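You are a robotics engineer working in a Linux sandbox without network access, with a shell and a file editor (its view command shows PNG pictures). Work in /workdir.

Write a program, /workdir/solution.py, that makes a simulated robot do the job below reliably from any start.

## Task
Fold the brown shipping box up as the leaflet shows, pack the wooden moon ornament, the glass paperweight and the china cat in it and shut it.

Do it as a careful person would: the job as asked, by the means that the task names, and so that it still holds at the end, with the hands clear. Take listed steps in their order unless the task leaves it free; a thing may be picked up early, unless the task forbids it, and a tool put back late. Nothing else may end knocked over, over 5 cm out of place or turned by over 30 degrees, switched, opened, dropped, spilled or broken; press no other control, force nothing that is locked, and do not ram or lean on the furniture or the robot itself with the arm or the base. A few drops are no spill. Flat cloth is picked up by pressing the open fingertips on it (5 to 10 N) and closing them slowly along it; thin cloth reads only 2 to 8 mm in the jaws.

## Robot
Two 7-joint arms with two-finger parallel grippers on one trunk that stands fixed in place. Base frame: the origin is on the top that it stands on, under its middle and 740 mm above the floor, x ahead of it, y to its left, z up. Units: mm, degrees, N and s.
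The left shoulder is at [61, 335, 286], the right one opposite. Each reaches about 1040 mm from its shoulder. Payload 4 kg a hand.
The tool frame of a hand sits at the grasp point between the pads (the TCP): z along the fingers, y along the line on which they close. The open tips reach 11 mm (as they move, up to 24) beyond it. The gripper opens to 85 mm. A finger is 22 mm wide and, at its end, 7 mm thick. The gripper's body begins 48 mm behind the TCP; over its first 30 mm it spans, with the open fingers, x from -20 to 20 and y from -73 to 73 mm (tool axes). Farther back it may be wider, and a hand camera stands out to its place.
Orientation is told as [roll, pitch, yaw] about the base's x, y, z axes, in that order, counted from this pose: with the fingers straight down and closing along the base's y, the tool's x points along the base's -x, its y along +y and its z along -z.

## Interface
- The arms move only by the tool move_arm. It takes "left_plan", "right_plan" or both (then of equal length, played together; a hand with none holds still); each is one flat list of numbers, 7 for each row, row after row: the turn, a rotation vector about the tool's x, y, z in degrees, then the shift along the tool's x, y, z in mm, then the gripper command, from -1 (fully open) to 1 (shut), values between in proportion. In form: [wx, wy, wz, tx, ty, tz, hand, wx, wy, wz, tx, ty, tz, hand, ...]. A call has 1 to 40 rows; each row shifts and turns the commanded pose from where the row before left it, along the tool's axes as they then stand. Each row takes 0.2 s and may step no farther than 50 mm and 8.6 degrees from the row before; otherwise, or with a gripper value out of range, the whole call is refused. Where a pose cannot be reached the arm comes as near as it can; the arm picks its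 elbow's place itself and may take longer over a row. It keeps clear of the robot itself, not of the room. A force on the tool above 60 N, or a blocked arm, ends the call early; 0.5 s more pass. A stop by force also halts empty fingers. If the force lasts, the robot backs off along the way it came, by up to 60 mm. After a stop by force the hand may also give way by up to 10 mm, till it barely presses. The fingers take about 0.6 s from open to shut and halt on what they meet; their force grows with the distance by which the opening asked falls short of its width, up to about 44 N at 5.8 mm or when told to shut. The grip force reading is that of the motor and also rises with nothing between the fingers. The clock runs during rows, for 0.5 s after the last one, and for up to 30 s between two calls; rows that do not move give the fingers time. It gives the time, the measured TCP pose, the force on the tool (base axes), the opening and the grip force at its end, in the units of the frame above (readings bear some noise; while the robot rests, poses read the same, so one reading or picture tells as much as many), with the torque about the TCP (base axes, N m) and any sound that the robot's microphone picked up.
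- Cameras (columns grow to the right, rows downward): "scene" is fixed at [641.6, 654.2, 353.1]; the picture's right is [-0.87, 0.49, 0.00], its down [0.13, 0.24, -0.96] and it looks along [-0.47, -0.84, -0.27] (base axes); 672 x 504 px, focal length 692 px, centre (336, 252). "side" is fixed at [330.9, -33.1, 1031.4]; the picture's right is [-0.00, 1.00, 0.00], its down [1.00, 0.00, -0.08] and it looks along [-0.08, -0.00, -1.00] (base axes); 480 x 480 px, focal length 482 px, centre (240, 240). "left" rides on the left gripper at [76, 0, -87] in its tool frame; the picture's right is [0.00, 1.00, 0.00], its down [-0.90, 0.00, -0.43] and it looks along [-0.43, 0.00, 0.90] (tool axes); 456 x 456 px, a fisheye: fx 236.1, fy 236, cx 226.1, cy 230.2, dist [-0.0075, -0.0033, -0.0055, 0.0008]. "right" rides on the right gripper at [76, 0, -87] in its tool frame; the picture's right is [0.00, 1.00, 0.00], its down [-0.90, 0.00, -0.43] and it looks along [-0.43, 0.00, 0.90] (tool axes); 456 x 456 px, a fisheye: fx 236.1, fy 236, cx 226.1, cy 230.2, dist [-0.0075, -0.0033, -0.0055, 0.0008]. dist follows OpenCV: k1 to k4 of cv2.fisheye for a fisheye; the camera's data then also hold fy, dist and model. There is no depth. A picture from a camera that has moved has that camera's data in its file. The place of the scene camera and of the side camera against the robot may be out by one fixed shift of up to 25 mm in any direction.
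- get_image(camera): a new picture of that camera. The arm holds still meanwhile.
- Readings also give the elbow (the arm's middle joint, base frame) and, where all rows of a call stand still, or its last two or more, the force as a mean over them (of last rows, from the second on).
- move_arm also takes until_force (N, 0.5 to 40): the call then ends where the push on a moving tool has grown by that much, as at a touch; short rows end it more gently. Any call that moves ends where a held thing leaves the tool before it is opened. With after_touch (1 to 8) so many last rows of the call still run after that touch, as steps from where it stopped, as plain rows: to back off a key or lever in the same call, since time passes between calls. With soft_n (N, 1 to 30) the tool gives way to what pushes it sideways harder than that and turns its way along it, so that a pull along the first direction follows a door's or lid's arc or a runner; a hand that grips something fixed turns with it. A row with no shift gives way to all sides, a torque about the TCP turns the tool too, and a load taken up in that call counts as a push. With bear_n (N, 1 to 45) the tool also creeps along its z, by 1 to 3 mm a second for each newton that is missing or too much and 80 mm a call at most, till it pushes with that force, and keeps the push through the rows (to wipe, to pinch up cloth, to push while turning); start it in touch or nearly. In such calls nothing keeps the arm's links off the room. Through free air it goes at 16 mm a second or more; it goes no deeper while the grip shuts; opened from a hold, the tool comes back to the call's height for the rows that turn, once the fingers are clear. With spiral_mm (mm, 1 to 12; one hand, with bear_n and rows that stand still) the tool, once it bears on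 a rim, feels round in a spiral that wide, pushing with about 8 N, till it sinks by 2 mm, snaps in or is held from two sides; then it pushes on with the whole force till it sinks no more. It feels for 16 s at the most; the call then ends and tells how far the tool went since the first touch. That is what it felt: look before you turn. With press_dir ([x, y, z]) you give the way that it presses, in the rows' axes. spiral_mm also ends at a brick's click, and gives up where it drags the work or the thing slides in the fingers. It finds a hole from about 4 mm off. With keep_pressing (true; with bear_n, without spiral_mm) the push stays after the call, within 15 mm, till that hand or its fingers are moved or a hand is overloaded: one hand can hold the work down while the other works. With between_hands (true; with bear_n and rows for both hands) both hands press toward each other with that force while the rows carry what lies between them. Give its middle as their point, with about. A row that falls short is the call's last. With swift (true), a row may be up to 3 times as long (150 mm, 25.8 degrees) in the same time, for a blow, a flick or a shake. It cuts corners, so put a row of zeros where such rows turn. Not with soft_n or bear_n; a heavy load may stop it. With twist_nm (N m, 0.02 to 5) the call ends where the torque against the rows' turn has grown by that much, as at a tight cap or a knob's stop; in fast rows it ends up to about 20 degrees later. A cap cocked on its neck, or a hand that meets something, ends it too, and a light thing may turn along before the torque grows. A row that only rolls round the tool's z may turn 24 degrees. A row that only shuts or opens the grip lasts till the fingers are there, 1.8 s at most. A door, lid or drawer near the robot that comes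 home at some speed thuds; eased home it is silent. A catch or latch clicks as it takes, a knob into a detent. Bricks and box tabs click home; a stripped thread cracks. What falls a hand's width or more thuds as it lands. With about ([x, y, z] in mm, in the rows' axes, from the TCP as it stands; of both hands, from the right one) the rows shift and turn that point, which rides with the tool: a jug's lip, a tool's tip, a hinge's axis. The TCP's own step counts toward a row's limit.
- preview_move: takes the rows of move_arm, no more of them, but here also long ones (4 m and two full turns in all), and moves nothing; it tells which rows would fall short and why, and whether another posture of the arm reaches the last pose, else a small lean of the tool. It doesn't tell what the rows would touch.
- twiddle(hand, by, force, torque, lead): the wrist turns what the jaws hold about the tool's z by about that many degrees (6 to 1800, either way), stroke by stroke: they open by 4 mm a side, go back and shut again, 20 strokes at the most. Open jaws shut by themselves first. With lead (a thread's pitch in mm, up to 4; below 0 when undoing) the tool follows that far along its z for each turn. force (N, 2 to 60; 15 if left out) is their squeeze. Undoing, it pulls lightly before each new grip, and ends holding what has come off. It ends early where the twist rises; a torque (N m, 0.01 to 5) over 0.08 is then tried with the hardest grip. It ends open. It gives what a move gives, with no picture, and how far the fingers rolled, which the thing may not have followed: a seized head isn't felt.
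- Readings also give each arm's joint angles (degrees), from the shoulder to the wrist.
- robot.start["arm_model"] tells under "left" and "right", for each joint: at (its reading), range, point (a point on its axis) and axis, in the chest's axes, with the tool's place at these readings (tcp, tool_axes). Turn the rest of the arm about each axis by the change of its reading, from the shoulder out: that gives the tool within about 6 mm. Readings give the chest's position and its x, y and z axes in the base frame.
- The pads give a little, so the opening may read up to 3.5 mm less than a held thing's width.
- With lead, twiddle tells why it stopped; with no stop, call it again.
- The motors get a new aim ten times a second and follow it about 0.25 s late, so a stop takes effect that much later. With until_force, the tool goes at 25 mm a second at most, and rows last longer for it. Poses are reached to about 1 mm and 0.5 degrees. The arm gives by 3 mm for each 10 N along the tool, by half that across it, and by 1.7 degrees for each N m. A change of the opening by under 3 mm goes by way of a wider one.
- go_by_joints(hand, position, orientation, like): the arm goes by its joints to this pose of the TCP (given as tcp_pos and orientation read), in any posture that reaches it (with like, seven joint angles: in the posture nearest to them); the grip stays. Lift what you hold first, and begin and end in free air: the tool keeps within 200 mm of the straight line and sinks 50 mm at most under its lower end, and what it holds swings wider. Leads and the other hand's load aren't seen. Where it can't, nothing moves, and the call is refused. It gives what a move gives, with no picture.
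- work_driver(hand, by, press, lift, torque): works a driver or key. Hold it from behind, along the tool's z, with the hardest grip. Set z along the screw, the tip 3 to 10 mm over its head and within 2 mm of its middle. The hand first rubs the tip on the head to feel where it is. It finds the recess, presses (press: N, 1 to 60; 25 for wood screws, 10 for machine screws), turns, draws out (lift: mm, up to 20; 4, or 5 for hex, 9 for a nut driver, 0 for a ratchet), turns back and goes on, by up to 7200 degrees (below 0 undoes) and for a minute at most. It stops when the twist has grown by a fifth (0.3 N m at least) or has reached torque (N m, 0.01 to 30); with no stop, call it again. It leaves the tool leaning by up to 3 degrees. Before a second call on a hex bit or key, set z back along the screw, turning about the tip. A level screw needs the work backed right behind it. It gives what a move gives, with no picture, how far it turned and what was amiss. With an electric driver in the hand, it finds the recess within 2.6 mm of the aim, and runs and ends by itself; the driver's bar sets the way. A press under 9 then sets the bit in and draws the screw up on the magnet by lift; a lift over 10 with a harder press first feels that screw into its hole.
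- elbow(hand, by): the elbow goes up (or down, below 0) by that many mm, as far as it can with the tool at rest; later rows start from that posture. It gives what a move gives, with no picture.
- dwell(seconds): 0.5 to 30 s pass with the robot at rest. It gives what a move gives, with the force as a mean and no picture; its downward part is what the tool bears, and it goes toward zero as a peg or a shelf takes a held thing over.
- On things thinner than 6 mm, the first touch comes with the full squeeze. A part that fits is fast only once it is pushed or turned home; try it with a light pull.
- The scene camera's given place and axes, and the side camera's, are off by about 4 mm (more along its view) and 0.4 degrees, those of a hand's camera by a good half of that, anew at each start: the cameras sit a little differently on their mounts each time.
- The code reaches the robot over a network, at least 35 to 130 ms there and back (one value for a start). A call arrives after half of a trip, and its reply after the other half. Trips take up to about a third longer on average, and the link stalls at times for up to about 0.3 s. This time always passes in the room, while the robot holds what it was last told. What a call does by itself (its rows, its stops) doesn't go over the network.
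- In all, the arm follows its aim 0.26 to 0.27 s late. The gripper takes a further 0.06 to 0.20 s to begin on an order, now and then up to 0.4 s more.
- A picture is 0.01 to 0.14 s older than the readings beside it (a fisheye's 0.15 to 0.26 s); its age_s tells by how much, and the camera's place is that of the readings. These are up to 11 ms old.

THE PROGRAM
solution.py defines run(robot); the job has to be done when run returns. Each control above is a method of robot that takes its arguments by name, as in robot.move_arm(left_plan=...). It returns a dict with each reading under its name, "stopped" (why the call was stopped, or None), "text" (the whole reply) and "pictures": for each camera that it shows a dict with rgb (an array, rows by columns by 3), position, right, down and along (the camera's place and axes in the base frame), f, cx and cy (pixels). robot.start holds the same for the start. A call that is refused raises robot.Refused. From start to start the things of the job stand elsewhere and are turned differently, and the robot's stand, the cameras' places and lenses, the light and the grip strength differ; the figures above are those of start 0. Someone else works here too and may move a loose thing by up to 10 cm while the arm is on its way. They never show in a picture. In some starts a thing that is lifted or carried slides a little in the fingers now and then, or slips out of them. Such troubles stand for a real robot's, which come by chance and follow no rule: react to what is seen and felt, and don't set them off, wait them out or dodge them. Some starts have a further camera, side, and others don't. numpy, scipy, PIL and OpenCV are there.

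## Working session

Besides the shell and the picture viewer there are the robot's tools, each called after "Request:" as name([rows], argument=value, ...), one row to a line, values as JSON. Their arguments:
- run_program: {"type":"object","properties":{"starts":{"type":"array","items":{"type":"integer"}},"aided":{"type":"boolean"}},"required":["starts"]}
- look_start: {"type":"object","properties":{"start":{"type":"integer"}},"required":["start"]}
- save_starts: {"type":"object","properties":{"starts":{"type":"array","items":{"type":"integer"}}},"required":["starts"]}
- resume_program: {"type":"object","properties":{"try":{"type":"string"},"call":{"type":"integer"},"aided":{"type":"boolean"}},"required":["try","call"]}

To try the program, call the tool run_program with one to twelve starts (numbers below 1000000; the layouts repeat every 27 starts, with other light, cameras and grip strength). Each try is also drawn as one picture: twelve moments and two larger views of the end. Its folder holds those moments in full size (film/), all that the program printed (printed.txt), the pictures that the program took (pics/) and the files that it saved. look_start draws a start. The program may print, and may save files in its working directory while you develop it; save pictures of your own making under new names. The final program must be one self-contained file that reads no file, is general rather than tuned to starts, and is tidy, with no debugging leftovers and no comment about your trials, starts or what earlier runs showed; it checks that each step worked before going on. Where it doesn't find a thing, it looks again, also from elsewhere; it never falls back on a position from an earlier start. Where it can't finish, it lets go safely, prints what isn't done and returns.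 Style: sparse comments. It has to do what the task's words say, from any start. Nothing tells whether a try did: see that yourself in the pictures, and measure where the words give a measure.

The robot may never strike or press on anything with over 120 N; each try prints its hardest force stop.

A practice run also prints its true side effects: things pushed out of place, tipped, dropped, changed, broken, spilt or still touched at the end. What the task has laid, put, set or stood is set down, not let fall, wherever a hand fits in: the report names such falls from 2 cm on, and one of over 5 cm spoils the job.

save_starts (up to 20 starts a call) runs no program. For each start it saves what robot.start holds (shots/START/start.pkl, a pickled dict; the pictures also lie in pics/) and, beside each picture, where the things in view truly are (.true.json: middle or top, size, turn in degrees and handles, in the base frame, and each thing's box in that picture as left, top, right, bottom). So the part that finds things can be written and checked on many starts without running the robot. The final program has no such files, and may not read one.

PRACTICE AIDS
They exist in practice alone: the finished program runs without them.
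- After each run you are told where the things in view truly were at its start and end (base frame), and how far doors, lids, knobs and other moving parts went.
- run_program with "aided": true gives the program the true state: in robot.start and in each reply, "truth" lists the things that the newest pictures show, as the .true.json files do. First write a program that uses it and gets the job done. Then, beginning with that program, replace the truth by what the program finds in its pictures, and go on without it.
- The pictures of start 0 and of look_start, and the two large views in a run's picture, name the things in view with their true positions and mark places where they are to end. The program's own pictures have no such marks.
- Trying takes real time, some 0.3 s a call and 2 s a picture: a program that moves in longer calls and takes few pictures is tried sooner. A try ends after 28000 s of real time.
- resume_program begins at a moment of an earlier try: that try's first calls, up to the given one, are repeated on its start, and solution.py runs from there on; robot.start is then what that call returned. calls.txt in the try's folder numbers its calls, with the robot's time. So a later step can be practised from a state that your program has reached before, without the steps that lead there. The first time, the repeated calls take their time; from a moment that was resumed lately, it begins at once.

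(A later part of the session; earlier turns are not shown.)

```bash
cd /workdir; cat src/e_robot.py src/f_plan.py
```

```text
# Moving and feeling

def shortfalls(reply):
    """The rows that a reply says fall short, and by how much (a degree counts as 2 mm)."""
    found = re.findall(r'row (\d+):.*?short by ([\d.]+) mm and ([\d.]+) degrees', reply['text'])
    return [(int(row), max(float(mm), 2 * float(degrees))) for row, mm, degrees in found]


class Arm:
    """One arm's readings, and the pose and opening that it was last told."""

    def __init__(self, name, side, reply):
        self.name, self.side, self.camera = name, side, Camera()
        self.read(reply)
        self.aim, self.opening = self.pose, min(self.gap, WIDE)
        self.pressing = self.carrying = False

    def read(self, reply):
        def reading(key):
            return np.array(reply[f'{self.name}_{key}'], float)

        axes = Rotation.from_euler('xyz', reading('orientation'), degrees=True).as_matrix() * (-1, 1, -1)
        self.pose, self.elbow, self.gap = (reading('tcp_pos'), axes), reading('elbow'), float(reading('finger_gap'))
        self.force = reading('mean force' if f'{self.name}_mean force' in reply else 'contact_force')

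    @property
    def lag(self):
        return self.pose[0] - self.aim[0]

    def spheres(self):
        return arm_at(self.side, *self.pose, self.gap, self.elbow)[:2]

    def rows(self, path):
        rows = []
        for (p, axes), (q, turned) in zip([self.aim] + path, path):
            rows += [*twist(axes, turned), *(axes.T @ (q - p)), 1 - 2 * self.opening / WIDE]
        return [float(value) for value in rows]


class Hands:
    """The robot's controls, in terms of poses in the base frame."""

    def __init__(self, robot):
        self.robot, self.clicks = robot, 0
        self.arms = {1: Arm('left', 1, robot.start), -1: Arm('right', -1, robot.start)}

    def call(self, control, **arguments):
        try:
            reply = getattr(self.robot, control)(**arguments)
        except self.robot.Refused as refusal:
            raise Trouble(f'a call was refused ({refusal})') from refusal
        if 'left_tcp_pos' in reply:
            for arm in self.arms.values():
                arm.read(reply)
        self.clicks += sum(line.count('click') for line in reply['text'].split('\n') if line.startswith('heard'))
        return reply

    def play(self, paths, rest=2, **options):
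        """Plays the arms' paths together. Returns whether a touch that was asked for ended them."""
        count = max(map(len, paths.values())) + rest
        paths = {arm: path + path[-1:] * (count - len(path)) for arm, path in paths.items()}
        reply = self.call('move_arm', **{arm.name + '_plan': arm.rows(path[:40]) for arm, path in paths.items()}, **options)
        stop, short = reply['stopped'], shortfalls(reply)
        for arm, path in paths.items():
            arm.aim = arm.pose if stop or short else path[:40][-1]
        if stop and 'changed by as much' in stop:
            return True
        if stop and ('held thing left' not in stop or any(arm.carrying for arm in paths)):
            raise Trouble(stop)
        if any(miss > 12 for _, miss in short):
            raise Trouble('a pose was out of reach')
        done = int(re.search(r'row (\d+)', stop)[1]) if stop else min((row for row, _ in short), default=40)
        return done < count and self.play({arm: between(arm.aim, path[done:]) for arm, path in paths.items()}, 0, **options)

    def move(self, arm, *poses, step=45, spin=8, **options):
        return self.play({arm: between(arm.aim, poses, step, spin)}, **options)

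    def dwell(self, seconds):
        self.call('dwell', seconds=seconds)

    def grip(self, arm, opening):
        arm.opening = opening
        self.play({arm: [arm.aim]}, rest=3)

    def touch(self, arm, pose, above=9, below=7, force=3):
        """Lowers the hand onto what is expected at pose. Returns how far above that it touched."""
        self.move(arm, shifted(pose, (above + 14) * UP), shifted(pose, above * UP), step=30, rest=1)
        if not self.move(arm, shifted(pose, -below * UP), step=3, until_force=force):
            raise Trouble('the hand felt nothing where it should have')
        return arm.pose[0][2] - pose[0][2]

    def press(self, arm, force, path=None):
        """Bears down, along a path if one is given, and keeps the push."""
        arm.pressing = True
        self.play({arm: path or [arm.aim] * 2}, bear_n=force, keep_pressing=True,
                  press_dir=[float(value) for value in -arm.aim[1][2]])

    def lift(self, arm, height, aside=0):
        if arm.pressing:
            self.move(arm, shifted(arm.aim, 40 * UP), step=20)
            arm.aim, arm.pressing = arm.pose, False
        if tip_of(arm.aim)[2] < height - 1:
            self.move(arm, shifted(raised_to(arm.aim, height), aside), step=35)

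    def reaches(self, paths):
        """Whether the robot's own check lets the arms follow these paths."""
        count = max(map(len, paths.values()))
        picks = np.linspace(0, count - 1, min(count, 40)).round().astype(int)
        plans = {arm.name + '_plan': arm.rows([path[min(k, len(path) - 1)] for k in picks]) for arm, path in paths.items()}
        return all(miss < 8 for _, miss in shortfalls(self.call('preview_move', **plans)))

    def raise_elbow(self, arm):
        top = elbow_of(arm_at(arm.side, *arm.pose, 0)[0])
        if norm(top - arm.elbow) > 60 and top[2] - arm.elbow[2] > 6:
            self.call('elbow', hand=arm.name, by=min(200, top[2] - arm.elbow[2] + 10))
            arm.aim = arm.pose

    def look(self, *arms):
        views = []
        for arm in arms or self.arms.values():
            picture = self.call('get_image', camera=arm.name)['pictures'][arm.name]
            own, other = (np.column_stack(self.arms[side].spheres()) for side in (arm.side, -arm.side))
            views.append(View(picture, arm.camera, np.vstack([TRUNK, other, own[[0, 5, -3, -2, -1]]])))
        return views
# Planning

AMPLE, FAIR, LEAST = 20, 6, -9
BEYOND_FINGERS = np.r_[2:5, 7:17]
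CELL = vec(20, 20, 10)
GRID = np.stack(np.meshgrid(np.arange(-60., 481, 20), np.arange(-520., 521, 20), np.arange(0., 360, 10), indexing='ij'), -1)
PLACES, MOVES = GRID.reshape(-1, 3), np.r_[np.diag(CELL), -np.diag(CELL)]


def cell_of(places):
    index = np.rint((places - PLACES[0]) / CELL).astype(int)
    return np.ravel_multi_index(np.moveaxis(index, -1, 0), GRID.shape[:3], mode=('clip', 'clip', 'wrap'))


def on_grid(place):
    return (PLACES[0, :2] <= place[:2]).all() and (place[:2] <= PLACES[-1, :2]).all()


def styles(**choices):
    """All combinations of the choices, each of which maps its values to what they cost."""
    return [SimpleNamespace(**dict(zip(choices, values)), cost=sum(choices[key][v] for key, v in zip(choices, values)))
            for values in product(*choices.values())]


def leans(*sizes):
    return {(0, 0): 0} | {tuple(toward(angle, size)): size * size / 200 for size in sizes for angle in range(0, 360, 45)}


def tilts(*sizes):
    return {0: 0} | {sign * size: size * size / 90 for size in sizes for sign in (1, -1)}


def any_yaw(spacing):
    return dict.fromkeys(range(0, 360, spacing), 0)


class Role:
    """The ways that one hand may take its part in a step, each as key poses in the box's frame."""

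    def __init__(self, ways, path, card=(), gap=0, with_box=True, bears=False):
        p, axes = stacked([stacked(path(way)) for way in ways])
        centres, radii = hand_at(p, axes, gap)
        near = np.arange(len(radii)) if bears else BEYOND_FINGERS
        clear = np.full(len(ways), 99.)
        if len(card):
            clear = (cKDTree(card).query(centres[..., near, :])[0] - radii[near]).min((1, 2)) + 16
        keep = np.flatnonzero(clear > min(22 if bears else 14, clear.max() - 4))
        self.ways, self.p, self.axes = [ways[k] for k in keep], p[keep], axes[keep]
        self.gap, self.with_box, self.bears, self.limits = gap, with_box, bears, {1: AMPLE, -1: AMPLE}
        self.costs = np.array([way.cost for way in self.ways]) + np.maximum(AMPLE - clear[keep], 0) / 4

    def rate(self, side, box, room, arm=None):
        """Each way's margin, cost and spheres with this arm."""
        p, axes = (box.point(self.p), box.axes @ self.axes) if self.with_box else (self.p, self.axes)
        margins, centres, radii = room.margin(side, p, axes, self.gap)
        costs = self.costs
        if self.bears:
            margins = np.minimum(margins, room.on_table(tip_of((p, axes))[..., 0]) - 20)
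        if arm:
            costs = costs + norm(p[:, 0] - arm.aim[0]) / 300 + np.linalg.norm(axes[:, 0] - arm.aim[1], axis=(1, 2)) / 3
        return SimpleNamespace(margins=np.minimum(margins.min(1), self.limits[side]), costs=costs, centres=centres, radii=radii)


def parking(side):
    return [reach_to((x, side * y, 330), side * yaw) for x, y, yaw in
            ((370, 200, -60), (340, 290, -45), (370, 420, -45), (130, 660, 0), (470, 260, -90))]


PARKED = {side: Role(styles(spot=dict(enumerate([0, 0, 1, 2, 2]))), lambda way: [parking(side)[way.spot]], with_box=False)
          for side in (1, -1)}


def arrange(step, box, room, arms=None):
    """The best choice of arms and ways for a step with the box where it is."""
    best = SimpleNamespace(score=-999, margin=-999)
    for side in (1, -1):
        work = step.work.rate(side, box, room, arms and arms[side])
        if (work.margins - work.costs).max() < max(best.score, -45):
            best.score = max(best.score, min(-45, work.margins.max()) - 20)
            continue
        role = step.help or PARKED[-side]
        helper = role.rate(-side, box, room, arms and arms[-side])
        margins = np.minimum(np.minimum(work.margins[:, None], helper.margins), step.hands_apart)
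        costs = work.costs[:, None] + helper.costs
        order = np.argsort(costs - margins, axis=None)[:96]
        for batch in np.array_split(order, max(1, len(order) // 8)):
            w, h = np.unravel_index(batch, costs.shape)
            if (margins - costs)[w[0], h[0]] <= best.score:
                break
            gaps = arms_apart(work.centres[w][:, :, None], work.radii, helper.centres[h][:, None], helper.radii).min((1, 2))
            least = np.minimum(margins[w, h], gaps)
            k = (least - costs[w, h]).argmax()
            if least[k] - costs[w[k], h[k]] > best.score:
                best = SimpleNamespace(score=least[k] - costs[w[k], h[k]], margin=least[k], side=side,
                                       work=step.work.ways[w[k]], help=role.ways[h[k]])
    return best


def at_places(points, places):
    return np.swapaxes((places * (1, 1, 0))[..., None] + np.tensordot(turn(UP, places[:, 2]), points, (-1, -1)), 1, 2)


def offset(a, b):
    """From place a to place b, turning the short way round."""
    change = b - a
    return np.concatenate([change[..., :2], wrap(change[..., 2:])], -1)


def setting(step, box, room):
    """How much room the card itself has for a step, and how well the table bears it."""
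    clear = room.distance(box.point(step.swept)).min(initial=99) + 2
    return min(clear, room.on_table(box.point(step.footing)[:, 0]).min())


def leeway(patches, places, room, gaps=None):
    """How much room these parts of the card have with the box at each of these places. Flat card passes under the trunk."""
    if gaps is None:
        gaps = 2 * room.on_table(at_places(vec((0, 0, 0), (0, 70, 0)), places)[..., 0]).min(1) - 140
    for patch in patches:
        standing = patch[:, 2] > 8
        for points, field in (patch[~standing], room.from_things), (patch[standing], room.distance):
            hopeful = np.flatnonzero(gaps > -20)
            for part in np.array_split(hopeful, len(hopeful) // 8000 + 1) if len(points) and len(hopeful) else ():
                gaps[part] = np.minimum(gaps[part], field(at_places(points, places[part])).min(1))
    return gaps


class Slides:
    """The places to which the box can slide, and the ways there. Only by a standing wall can it be turned."""

    def __init__(self, box, room):
        self.box, self.patches, self.free = box, box.moved((0, 0, 0)).patches(), vec(1, 1, len(box.raised()) > 0)
        places = np.vstack([box.place, PLACES if self.free[2] else PLACES[PLACES[:, 2] == 0] + box.yaw * UP])
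        gaps = leeway(self.patches, places, room)
        self.gap = gaps[0]
        keep = self.enough(places, gaps)
        self.places, self.tree = places[keep], cKDTree(self.cells(places[keep]), boxsize=(360, 360, 36))
        links = self.tree.sparse_distance_matrix(self.tree, 1.8, output_type='coo_matrix')
        links.data = (links.data + .01) * (1 + np.maximum(24 - gaps[keep][links.col], 0) / 12)
        self.lengths, self.previous = dijkstra(links, indices=0, return_predecessors=True)

    @staticmethod
    def cells(places):
        return (places / CELL + 360) % (360, 360, 36)

    def enough(self, places, gaps):
        return gaps >= np.minimum(9, self.gap - 2 + 3 * norm(offset(self.box.place, places) / CELL))

    def nearest(self, place):
        return self.tree.query(self.cells(place))[1]

    def way_to(self, place):
        way, k = [self.box.place + (place - self.box.place) * self.free], self.nearest(place)
        while (k := self.previous[k]) > 0:
            way.append(self.places[k])
        way = np.array([self.box.place, *reversed(way)])
        way[:, 2] = np.unwrap(way[:, 2], period=360)
        return way if self.lengths[self.nearest(place)] < np.inf else None


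class Outlook:
    """Rates places for the box by the steps to come, so that it isn't folded into a corner that it can't slide out of."""
    GOOD, HOPELESS = 7, 90

    def __init__(self, room):
        self.room, self.scores, self.gaps, self.maps, self.lacks, self.finds = room, {}, {}, {}, {}, []
        self.order = np.random.default_rng(0).permutation(len(PLACES))
        self.floor = leeway(Box(0, 0, 0).patches()[:1], PLACES, room)

    def prospect(self, step, place):
        key = step, *place
        if key not in self.scores:
            box = Frame(*place)
            margin = setting(step, box, self.room)
            self.scores[key] = margin - 60 if margin < LEAST else min(margin, arrange(step, box, self.room).score)
        return self.scores[key]

    def regions(self, step, groups):
        """Numbers the regions of the grid within which the box can slide once this is done first of the steps to come.

        The second map also numbers the places at their borders.
        """
        others = tuple(other for other in groups[0] if other is not step)
        if (step, others) not in self.maps:
            free = self.floor > 11
            for patch in step.after.folded({name: other.before.angles[name] for other in others for name in other.result}).patches():
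                if patch.tobytes() not in self.gaps:
                    self.gaps[patch.tobytes()] = leeway([patch], PLACES, self.room, self.floor.copy())
                free &= self.gaps[patch.tobytes()] > 11
            free = free.reshape(GRID.shape[:3])
            labels, count = ndimage.label(np.dstack([free, free[..., :1]]), np.ones((3, 3, 3)))
            seams = np.zeros((count + 1, count + 1))
            seams[labels[..., 0], labels[..., -1]] = 1
            labels = connected_components(seams)[1][labels[..., :-1]]
            self.maps[step, others] = labels.ravel(), np.where(free, labels, ndimage.maximum_filter(labels, 3, mode='wrap')).ravel()
        return self.maps[step, others]

    def best(self, step, cells):
        """The best prospect found for a step among these places of the grid, starting from those that suit other steps."""
        found, budget = {}, 120
        for k in [k for k in self.finds[::-1] if cells[k]] + list(self.order[cells[self.order]][:1500]):
            found[k] = self.prospect(step, PLACES[k])
            budget -= 1 if found[k] > LEAST - 60 else .05
            if found[k] >= self.GOOD or budget < 0:
                break
        for seeds in 5, 4, 3, 2, 1, 1, 1:
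            if max(found.values()) < self.GOOD:
                tops = PLACES[sorted(found, key=found.get)[-seeds:]]
                found |= {k: self.prospect(step, PLACES[k]) for k in cell_of(tops[:, None] + MOVES).ravel() if cells[k]}
        top = max(found, key=found.get)
        self.finds = [k for k in self.finds if k != top] + [top] * int(found[top] > LEAST)
        return found[top]

    def want(self, score):
        return max(0, self.GOOD - score, self.GOOD - 2 * score) + self.HOPELESS * (score < LEAST)

    def lack(self, groups, cells, limit):
        """The least room that the steps will lack in all, up to a limit, with the box free to slide among these places."""
        least = limit if groups else 0
        for step in groups[0] if groups else ():
            regions = self.regions(step, groups)[1]
            sizes = np.bincount(regions[cells & (regions > 0)], minlength=1)
            for region in np.argsort(-sizes)[:3]:
                if sizes[region] and least > 1:
                    want = self.want(self.best(step, cells & (regions == region)))
                    if want < least - 1:
                        least = min(least, want + self.lack_after(groups, step, region, least - want))
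        return least

    def lack_after(self, groups, step, region, limit):
        others = tuple(other for other in groups[0] if other is not step)
        lack, bound = self.lacks.get((step, others, region), (0, 0))
        if bound <= lack < limit:
            cells = (self.regions(step, groups)[0] == region) & (region > 0)
            lack = self.lack([others] * bool(others) + groups[1:], cells, limit)
            self.lacks[step, others, region] = lack, limit
        return lack

    def lack_from(self, groups, step, place, limit):
        """What a step lacks at a place and the later ones will then lack, up to a limit."""
        want = self.want(self.prospect(step, place))
        if want < limit:
            want += self.lack_after(groups, step, self.regions(step, groups)[1][cell_of(place)], limit - want)
        return min(want, limit)

    def targets(self, groups, slides, limit):
        """Places and what is lacking from there on, best first: good for one of the next steps, and for many after it."""
        values, lacks = {}, {}

        def rate(places):
            places = np.array([place for place in places if tuple(place) not in values and on_grid(place)]).reshape(-1, 3)
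            for place in places[slides.enough(places, leeway(slides.patches, places, self.room))] if len(places) else ():
                length = slides.lengths[slides.nearest(place)]
                if length < np.inf:
                    lacks[tuple(place)] = lack = min(self.lack_from(groups, step, place, limit) for step in groups[0])
                    scores = (score for group in groups for score in sorted((self.prospect(step, place) for step in group), reverse=True))
                    least = next(scores)
                    values[tuple(place)] = 2 * min(least, 16) - 4 * lack - length
                    while least > 0 and lack < limit:
                        least = min(least, next(scores, 0))
                        values[tuple(place)] += np.clip(least, 0, 14)
            return sorted(values, key=values.get, reverse=True)

        reached = np.flatnonzero(slides.lengths < np.inf)
        order = reached[np.argsort(np.random.default_rng(0).random(len(reached)) * (slides.lengths[reached] + 6))]
        known = [place for (step, *place), score in self.scores.items() if step in groups[0] and score > LEAST]
        known = [slides.box.place + (place - slides.box.place) * slides.free for place in [*known[-150:], *PLACES[self.finds]]]
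        ranked = rate([*known, *slides.places[order[:150]]])
        for seeds, size in ((5, 1), (4, 1), (3, 1), (2, 1), (2, .5), (1, .5), (1, .25)):
            ranked = rate([seed + move * slides.free * size for seed in ranked[:seeds] for move in MOVES])
        return [(vec(*place), lacks[place]) for place in ranked]


def as_state(side, pose):
    """A pose as fingertip position, yaw and lean, with the yaw counted the way the wrist can turn."""
    yaw, lean = yaw_and_lean(pose[1])
    outward = bearing(pose[0] - WRIST * pose[1][:, 2] - SHOULDERS[side])
    return np.r_[tip_of(pose), outward + wrap(yaw - outward), lean]


def as_poses(states):
    axes = down(states[..., 3], states[..., 4:])
    return states[..., :3] - axes @ TIP, axes


def route(side, start, goal, gap, room, card, other, load=False):
    """A free way for one arm, as poses at short steps, or None. A load is kept low."""
    a, b = as_state(side, start), as_state(side, goal)
    floor, tree = min(a[2], b[2]), cKDTree(card) if len(card) else None
    pace = vec(45, 45, 40, 8, 8, 8)

    def rate(ways):
        states = (ways[:, :-1, None] + np.linspace(0, 1, 11)[:, None] * np.diff(ways, axis=1)[:, :, None]).reshape(len(ways), -1, 6)
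        p, axes = as_poses(states)
        margins, centres, radii = room.margin(side, p, axes, gap)
        margins = np.minimum(margins, arms_apart(centres, radii, *other))
        if load:
            centres, radii = np.concatenate([p[:, :, None], centres], 2), np.r_[26, radii]
            margins = np.minimum(margins, room.distance(p) - 30)
        if tree:
            margins = np.minimum(margins, (tree.query(centres[:, :, :17], distance_upper_bound=90)[0] - radii[:17]).min(-1))
        from_ends = [margins[:, k, None] - 1 + norm((states - end) / pace) * 6 for k, end in ((0, a), (-1, b))]
        wanted = np.minimum(np.minimum(*from_ends), 14 if load else 22)
        lack = np.maximum(wanted - margins, 0)
        rows = (np.abs(np.diff(ways, axis=1)) / pace).max(-1).sum(1)
        fit = (margins > np.minimum(wanted, 8) - 4).all(1)
        return rows + 2 * lack.max(1) + 3 * lack.mean(1) + 100 * ~fit + load * states[..., 2].mean(1) / 3, fit

    ways = []
    for height, bulge in product((0, 70, 130, 200, 270, 340), (None, 270, 340, 420)):
        first, last = (np.r_[end[:2], max(end[2], height), end[3:]] for end in (a, b))
        middle = (first + last) / 2
        if bulge:
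            headings = [bearing(end[:3] - SHOULDERS[side]) for end in (a, b)]
            middle[:2] = SHOULDERS[side][:2] + toward(np.mean(headings), bulge)
        ways.append([a, first, middle, last, b])
    ways, chance = np.array(ways), np.random.default_rng(0)
    costs, fit = rate(ways)
    for attempt in range(14):
        order = costs.argsort()[:6]
        ways, costs, fit = ways[order], costs[order], fit[order]
        if fit[0] and attempt >= (5 if load else 0):
            break
        tried = np.repeat(ways, 12, 0)
        tried[:, 1:-1] += chance.normal(size=(len(tried), 3, 6)) * pace * chance.uniform(.1, 1.5, (len(tried), 3, 1)) * (1, 1, 1, 2, .8, .8)
        tried[:, 1:-1, 2], tried[..., 4:] = np.maximum(tried[:, 1:-1, 2], floor), np.clip(tried[..., 4:], -50, 50)
        ways, (costs, fit) = np.vstack([ways, tried]), (np.r_[old, new] for old, new in zip((costs, fit), rate(tried)))
    if not fit[costs.argmin()]:
        return None
    way = ways[costs.argmin()]
    states = [np.linspace(u, v, int((np.abs(v - u) / pace).max()) + 2)[1:] for u, v in zip(way, way[1:]) if norm(v - u) > 1]
    return between(start, list(zip(*as_poses(np.vstack(states))))) if states else [goal]
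```

```bash
cd /workdir; sed -n 1,400p src/g_steps.py
```

```text
# The steps

HOVER = 110


def holding(spots, card):
    ways = styles(spot=spots, yaw=any_yaw(90), lean=leans(20))
    return Role(ways, lambda way: [reach_to((*way.spot, z), way.yaw, way.lean) for z in (HOVER, 3)], card, bears=True)


class Step:
    """A step of the job. The working hand makes the fold while the other holds the box down.

    Subclasses give the name, the crease angles that result, the ways of each hand and the motion.
    """
    result, help, press, hold_height, gap, hover = {}, None, 42, 3, 0, HOVER
    footing = np.array([(x, y, 0) for x in (-60, 60) for y in (-50, 50)], float)

    def prepare(self, before):
        """Works out the card's shapes during the step, from its shape before."""
        self.before, self.after = before, before.folded(self.result)
        inside = vec(*product(range(-80, 81, 40), (-60, 0, 60), [10]))
        clouds = np.array([shape.cloud() for shape in (before, *self.shapes())])
        rising = clouds[:, clouds[..., 2].max(0) > 8].reshape(-1, 3)
        self.swept = np.unique(np.vstack([inside, np.maximum(rising, (-999, -999, 10))]), axis=0)

    def shapes(self):
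        return [self.before, self.after]

    def card_except(self, *names):
        return self.before.folded(dict.fromkeys(names, 0)).raised()

    @cached_property
    def hands_apart(self):
        if not self.help:
            return AMPLE
        (work, a), (helper, b) = (hand_at(role.p, role.axes, role.gap) for role in (self.work, self.help))
        return np.array([apart(way[:, None, None], a, helper, b).min((0, 2)) for way in work])

    def courses(self, plan):
        """The key poses of the two hands, in the box's frame."""
        path, held = self.path(plan.work), self.help and self.hold_pose(plan.help)
        return [raised_to(path[0], self.hover), *path], [raised_to(held, HOVER), shifted(held, -15 * UP)] if held else []

    def hold_pose(self, way):
        return reach_to((*way.spot, self.hold_height), way.yaw, way.lean)

    def consider(self, job):
        """Takes in whatever else than the box the step depends on."""

    def attempt(self, job):
        """One go at the step. Returns whether the pictures then show it done."""
        plan = arrange(self, job.box, job.room, job.arms)
        job.note('plan', step=self.name, plan=plan)
        if min(plan.margin, setting(self, job.box, job.room)) < LEAST:
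            raise Trouble('there is no room for it')
        self.work.costs[self.work.ways.index(plan.work)] += 4
        if not job.begin(plan, *([job.box.pose(pose) for pose in course] for course in self.courses(plan)), self.gap):
            raise Trouble('the arms would not reach')
        try:
            self.perform(job, plan)
            job.box = job.box.folded(self.result)
        except Trouble as trouble:
            print(f'While {self.name}: {trouble}.')
        job.lift_hands(plan.side)
        job.locate(job.look())
        return self.done(job)

    def perform(self, job, plan):
        worker, helper = job.arms[plan.side], job.arms[-plan.side]
        if self.help:
            job.hold(helper, self.hold_pose(plan.help), self.press)
        self.motion(job, worker, plan.work)

    def role(self, ways, card):
        def whole(path):
            return [raised_to(path[0], self.hover), *path, raised_to(path[-1], HOVER)]

        return Role(ways, lambda way: whole(self.path(way)), card, self.gap)


class Crease(Step):
    """Catches a flat panel by its edge, lifts it and bends it far enough to stay at its angle."""

    def __init__(self, name, panel, middle, width, offsets, bend, rest, spots):
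        self.name, self.panel, self.width, self.bend, self.offsets, self.spots = name, panel, width, bend, offsets, spots
        self.result = self.at(rest)
        self.frame = Frame(*middle, bearing(vec(*PANELS[panel][2])))
        self.footing = self.frame.point([(width + 32, 0, 0), (-100, 0, 0)])

    def at(self, angle):
        """The crease angles with the panel at this one. Ears that hang on it get splayed by the table."""
        return {self.panel: angle} | {name: -30 * (angle > 50) for name, panel in PANELS.items() if panel[0] == self.panel}

    def shapes(self):
        return [self.before.folded(self.at(angle)) for angle in (45, 90, self.bend)]

    @cached_property
    def work(self):
        ways = styles(along=self.offsets, yaw={0: 0, 180: .5}, tilt=tilts(12, 22))
        return self.role(ways, self.before.raised())

    @cached_property
    def help(self):
        spots = {tuple(self.frame.point([*spot, 0])[:2]): cost for spot, cost in self.spots.items()}
        return holding(spots, np.vstack([shape.raised() for shape in self.shapes()]))

    def pose(self, way, out, z, lean=6):
        return self.frame.pose(reach_to((out, way.along, z), way.yaw, (-lean, way.tilt), (-11, 0)))

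    def path(self, way):
        end = self.width * cosd(self.bend)
        return [self.pose(way, self.width + 9, 0), self.pose(way, .7 * self.width, .7 * self.width),
                self.pose(way, end, 25, 0), self.pose(way, end, 15, 0)]

    def motion(self, job, arm, way):
        w, k, angle = self.width, self.width / 45.5, job.box.angles[self.panel]
        outward = job.box.axes @ self.frame.axes[:, 0]
        ground = beyond = 0

        def stroke(*points):
            job.move(arm, *[job.box.pose(self.pose(way, out + beyond, z + ground, *lean)) for out, z, *lean in points])

        if angle < 22:
            ground = job.touch(arm, job.box.pose(self.pose(way, w + 9, 0)))
            out = w - 13
            stroke((w + 4, -.5), (w - .5, -1), (w - 6.5, -1.5), (out, -2))
            for _ in range(3):
                lack = 21 - arm.force @ outward
                if lack > 2:
                    out -= min(8, lack)
                    stroke((out, -2))
            give = arm.lag @ outward
            beyond = out + give - w
            job.note('edge', beyond=beyond, give=give, ground=ground, force=arm.force @ outward)
            if arm.force @ outward < 13 or not -16 < beyond < 8:
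                raise Trouble('the finger missed the edge')
            stroke(*[(w * cosd(t) - give * share, w * sind(t) - 2) for t, share in
                     ((3, 1), (6, 1), (10, 1), (14, 1), (18, 1), (22, 1), (26, .95), (31, .85), (36, .75), (42, .6))])
        else:
            stroke((w * cosd(angle) + 14, 60, 3), (w * cosd(angle) + 12, min(29 * k, w * sind(angle) - 10), 3))
        stroke(*[(out * k, 29 * k, lean) for out, lean in ((19, 5), (14, 4), (9, 2), (4, 0), (-2, 0))
                 if out * k < w * cosd(angle) + 10])
        if self.bend > 135:
            out, z = -.85 * w - 10, w * sind(self.bend) + 1
            stroke(*[(u * k, v * k, 0) for u, v in ((-9, 30), (-17, 30), (-27, 28), (-38, 24))],
                   *[(out, max(z, v * k), 0) for v in (20, 13, 0)])
            job.dwell(6)
            stroke(*[(u * k, v * k, 0) for u, v in ((-36, 26), (-23, 34), (-9, 38), (6, 38), (21, 38))])
        else:
            job.dwell(1)
            stroke(*[(out, 24, 0) for out in (6, 12, 20, 30, 40)])

    def done(self, job):
        job.choose([self.at(angle) for angle in range(0, 125, 5)])
        return job.box.angles[self.panel] > (74 if self.bend > 135 else 28)


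class Ear(Step):
    """Sweeps one of the side walls' ears round into the box."""
    press = 15

    def __init__(self, name, panel, across, end):
        self.name, self.panel, self.across, self.end, self.result = name, panel, across, end, {panel: 90}

    def shapes(self):
        return [self.before.folded({self.panel: angle}) for angle in (-35, 30, 90, 150)]

    @cached_property
    def work(self):
        # A hand that leans onto the ear's top edge tips the wall, and the ear then digs into the card below.
        away = {lean: cost for lean, cost in leans(14, 26).items() if toward(15) * (self.across, self.end) @ lean >= 0}
        return self.role(styles(yaw={0: 0, 90: 1, 180: 0, 270: 1}, lean=away), self.card_except(self.panel))

    @cached_property
    def help(self):
        spots = {(x, y): abs(x) / 40 for x, y in ((0, 220), (-55, 190), (55, 190), (0, -150), (-60, -150), (60, -150))}
        return holding(spots | {(0, -self.end * 30): 1}, np.vstack([shape.raised() for shape in self.shapes()]))

    def pose(self, way, angle, clear):
        along, behind = vec(-self.across * sind(angle), self.end * cosd(angle)), vec(self.across * cosd(angle), self.end * sind(angle))
        half = np.abs(vec(*behind, 0) @ down(way.yaw)[:, :2]) @ (11, 4.6)
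        slant = min(0, behind @ way.lean) * -.3
        spot = vec(self.across * 100, self.end * 73.4) + 40 * along + (1.5 + half + slant + clear) * behind
        return reach_to((*spot, 9 + norm(vec(*way.lean)) / 7), way.yaw, way.lean)

    def beside_wall(self, way, x):
        return reach_to((self.across * x, self.end * 58, 35), way.yaw, way.lean, (-self.across * (4.6 if way.yaw % 180 else 11), 0))

    def path(self, way):
        return [*(self.pose(way, angle, 0) for angle in (-50, 20, 90, 150)), self.beside_wall(way, 114)]

    def motion(self, job, arm, way):
        first = min(job.box.angles[self.panel], 40) - 12

        def stroke(angles, clear):
            job.move(arm, *[job.box.pose(self.pose(way, angle, clear)) for angle in angles])

        start = job.box.pose(self.pose(way, first, 10))
        job.move(arm, raised_to(start, 65), raised_to(start, 30), start, step=20, rest=0)
        stroke(np.linspace(first + 5, max(30, first + 10), 5), -1)
        job.note('ear', force=job.box.axes.T @ arm.force)
        if norm(arm.force) > 7:
            stroke([15, 0], 6)
            raise Trouble('the ear caught on the card')
        stroke(np.linspace(45, 150, 9), -1)
        job.dwell(3)
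        stroke(np.linspace(150, 80, 5), 2)
        # The wall has given way outward, and only an upright one will stop the front.
        outside, upright = (job.box.pose(self.beside_wall(way, x)) for x in (114, 94.5))
        job.move(arm, raised_to(arm.aim, 65), raised_to(outside, 65), outside, upright, step=20)
        job.note('upright', force=job.box.axes.T @ arm.force)
        job.dwell(1.5)
        job.move(arm, outside, step=10)

    def done(self, job):
        return job.measure(self.panel, range(-50, 111, 10)) > 66


def on_front(angles, reach=44):
    """Where a point of the inner wall is, this far from the rim, as the front's three creases bend: y and z."""
    slopes, lengths = np.cumsum(angles), vec(45, 6.7, reach)
    return vec(-76.5 - lengths @ cosd(slopes), lengths @ sind(slopes))


class FrontUp(Step):
    """One open finger lifts the front's free edge by friction, so that the other gets under it and raises it."""
    name, result, gap = 'raising the front', {'front': 48, 'rim': 2, 'inner': 1}, WIDE
    footing = np.array([(-90, -205, 0), (90, -205, 0), (0, 60, 0)], float)

    def shapes(self):
        return [self.before.folded({'front': angle}) for angle in (20, 50, 95)]

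    @cached_property
    def work(self):
        return self.role(styles(hand={1: 0, -1: 0}, yaw={-90: 0, 90: .5}, lean={0: 0, 10: 4, -10: 6}), ())

    @cached_property
    def help(self):
        spots = {(0, 50): 0, (-40, 50): 1, (40, 50): 1, (0, 25): 0, (-45, 20): 1, (45, 20): 1}
        return holding(spots, np.vstack([shape.raised() for shape in self.shapes()]))

    @staticmethod
    def pose(way, finger, y, z, roll=0, skew=0):
        k = way.hand
        pose = reach_to((0, 0, z), way.yaw, (-k * roll, way.lean), (finger * k * 45.5, 11), OPEN_TIP)
        return Frame(k * (43 + finger * 45.5), y, k * skew).pose(pose)

    def path(self, way):
        return [self.pose(way, 1, -183, 0), self.pose(way, -1, -140, 50), self.pose(way, -1, -76, 64)]

    def motion(self, job, arm, way):
        def stroke(*poses, spin=8):
            job.move(arm, *[job.box.pose(self.pose(way, *pose)) for pose in poses], spin=spin)

        def edge(angles, push, drop=0):
            return on_front(angles) + (push + 1.2, ground - drop)

        angle = job.box.angles['front']
        if angle < 18:
            ground = job.touch(arm, job.box.pose(self.pose(way, 1, -183, 0, -1, 4)))
            y = -174
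            stroke(*[(1, u, ground - .3, -1, 4) for u in (-180, -177, y)])
            while arm.force @ job.box.axes[:, 1] > -4 and y < -163:
                y += 2
                stroke((1, y, ground - .3, -1, 4))
            force = -arm.force @ job.box.axes[:, 1]
            push = y + 171 + (9 - force) / 1.35
            job.note('front edge', y=y, force=force, push=push, ground=ground)
            stroke((1, *edge((0, 0, 0), push, 1), -1, 4), *[(1, *edge((t, t, t), push), -1, 4) for t in (2, 4, 6)])
            stroke((1, *edge((6, 6, 6), push), 8, 4), spin=5)
            drop = 91 * sind(8)
            stroke((1, *edge((6, 6, 6), push), 8, 0), (-1, *edge((6, 6, 6), push, drop), 8, -3), spin=2)
            stroke((-1, *edge((10, 9, 8), push - .5, drop), 4, -3), (-1, *edge((15, 12, 11), push - .5, drop), 0, -2),
                   *[(-1, *edge((t, 14, 12), push - .5, drop + more)) for t, more in ((22, 0), (30, 0), (40, 3), (50, 8))])
        else:
            y, z = -76.5 - 95 * cosd(angle), max(6, min(64, 95 * sind(angle) - 20))
            stroke((-1, y - 14, 90), (-1, y - 14, z), (-1, y + 8, z))
        stroke((-1, -112, 68), (-1, -98, 66), (-1, -86, 64), (-1, -76, 64))
        job.dwell(3)
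        stroke((-1, -100, 60), (-1, -135, 55), (-1, -165, 55), (-1, -180, 60))

    def done(self, job):
        return job.measure('front', range(0, 91, 8)) > 32


class RollOver(Step):
    """Bends the front's rim and inner wall over the ears, so that their creases take a set."""
    name, result, press, hover = 'rolling the front over', {'front': 54, 'rim': 55, 'inner': 25}, 28, 120
    SHAPES = [dict(front=front, rim=rim, inner=inner) for front in (20, 38, 52)
              for rim, inner in ((1, 1), (20, 1), (42, 2), (45, 13), (55, 25), (58, 45), (75, 35))]

    def shapes(self):
        return [self.before, self.before.folded({'front': 92, 'rim': 30, 'inner': 5}), self.before.folded({'front': 90, 'rim': 90})]

    @cached_property
    def work(self):
        return self.role(styles(x={0: 0, 15: 1.5, -15: 1.5}, yaw={-90: 0, 90: .5}, tilt=tilts(12, 24)), ())

    @cached_property
    def help(self):
        spots = {(0, 58): 0, (-40, 55): 1, (40, 55): 1, (0, 100): 3}
        return holding(spots, np.vstack([shape.raised() for shape in self.shapes()]))

    @staticmethod
    def pose(way, y, z, lean=0):
        return reach_to((way.x, y, z), way.yaw, (way.tilt, lean))

    def swing(self, box):
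        """A fingertip's way down behind the inner wall, along with it till the front stands, and on over the ears."""
        front, *rest = (box.angles[name] for name in ('front', 'rim', 'inner'))
        y = min(on_front((front - 12, *rest), length)[0] for length in (30, 44)) - 17
        points = [(y, 105), (y, on_front((front - 6, *rest), 30)[1])]
        points += [on_front((angle, *rest), 30) + (-11, 1.5) for angle in np.linspace(front, 88, 4)]
        onward = (-73, 84), (-59, 80), (-51, 75), (-44, 71), (-37, 69), (-30, 68)
        return points + [(y, min(z, points[-1][1] + 1)) for y, z in onward if y > points[-1][0]]

    def path(self, way):
        return [self.pose(way, -172, 56), self.pose(way, -80, 84), self.pose(way, -30, 68),
                self.pose(way, -28, 35, 12), self.pose(way, -46, 15, 12)]

    def motion(self, job, arm, way):
        def stroke(*points):
            job.move(arm, *[job.box.pose(self.pose(way, *point, 12)) for point in points], step=6)
            job.note('roll', at=points[-1], force=job.box.axes.T @ arm.force)

        job.move(arm, *[job.box.pose(self.pose(way, *point)) for point in self.swing(job.box)], step=20)
        # The edge now lies under the fingertip, which draws the front back off the ears.
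        stroke((-31, 67), (-34, 63), (-36, 58), (-36, 50))
        for point in (-35, 42), (-35, 35), (-36, 28), (-39, 22), (-44, 18):
            stroke(point)
            if norm(arm.force) > 20:
                break
        job.dwell(2)
        stroke((-30, point[1] + 10), (-30, 55))

    def done(self, job):
        job.choose(self.SHAPES)
        return job.box.angles['rim'] > 32


class LockFront(RollOver):
    """Takes the inner wall down with one finger, squeezes it to the front and presses the rim till the tabs are home."""
    name, result, gap = 'locking the front', {'front': 89, 'rim': 89, 'inner': 90}, 42

    @cached_property
    def work(self):
        return self.role(styles(x={0: 0, 15: 1, -15: 1}, yaw={0: 0, 180: 0}, tilt=tilts(12, 24)), ())

    def pose(self, way, y, z, lean=0, gap=gap):
        """By the inner finger's pad."""
        return reach_to((way.x, y, z + abs(way.tilt) / 5), way.yaw, (way.tilt, lean), (0, gap / 2))

    def path(self, way):
        return [self.pose(way, -135, 12, -14), self.pose(way, -80, 50, -14), self.pose(way, -39, 35),
                self.pose(way, -50, 5), self.pose(way, -68, 5, 0, 9)]

    def motion(self, job, arm, way):
        def stroke(*points, lean=0, step=8):
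            job.move(arm, *[job.box.pose(self.pose(way, *point, lean, max(arm.opening, 9))) for point in points], step=step)
            job.note('roll', at=points[-1], force=job.box.axes.T @ arm.force, gap=arm.gap)
            if norm(arm.force) > 26:
                raise Trouble('the inner wall jammed')

        stroke((-135, 12), (-122, 12), (-105, 26), (-86, 34), lean=-14, step=15)
        job.dwell(1)
        # The outer finger runs lower, so it stands the front up again before the inner one gets to the edge.
        stroke((-86, 46), (-80, 49.5), (-62, 49.5), lean=-14)
        stroke((-48, 49), (-38, 47), lean=-14)
        stroke((-39, 35))
        stroke((-40, 26), (-43, 18))
        stroke((-46, 11), (-49, 5))
        for arm.opening, y, z in ((36, -53, 4.5), (28, -57, 4.5), (0, -68, 5.5), (0, -68, 5.5)):
            stroke((y, z))
        if arm.gap > 12:
            stroke((-68, 11), step=2)
        squeezed = arm.gap < 12
        job.grip(arm, 22 if squeezed else self.gap)
        job.lift(arm, 70)
        if not squeezed:
            raise Trouble('the inner wall would not come to the front')
        arm.opening = 0
        job.touch(arm, job.box.pose(reach_to((way.x, -73, 48 + abs(way.tilt) / 5), way.yaw, (way.tilt, 0))), above=10)
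        for _ in range(7):
            if arm.force[2] < 22:
                job.move(arm, shifted(arm.aim, -3 * UP))
        job.note('rim', z=tip_of(arm.pose)[2], force=arm.force, clicks=job.clicks)

    def done(self, job):
        if job.choose([self.result, *self.SHAPES]) or job.clicks < 2:
            return False
        job.box = job.box.folded(self.result)
        return True


def lid_edge(way, angle, lean, drop=15):
    """A closed hand behind the far edge of the lid, with the back and lid raised as one."""
    return reach_to((way.x, 76.5 + 189 * cosd(angle), 1.5 + 189 * sind(angle) - drop), way.yaw, (way.tilt, lean), (0, -11))
```

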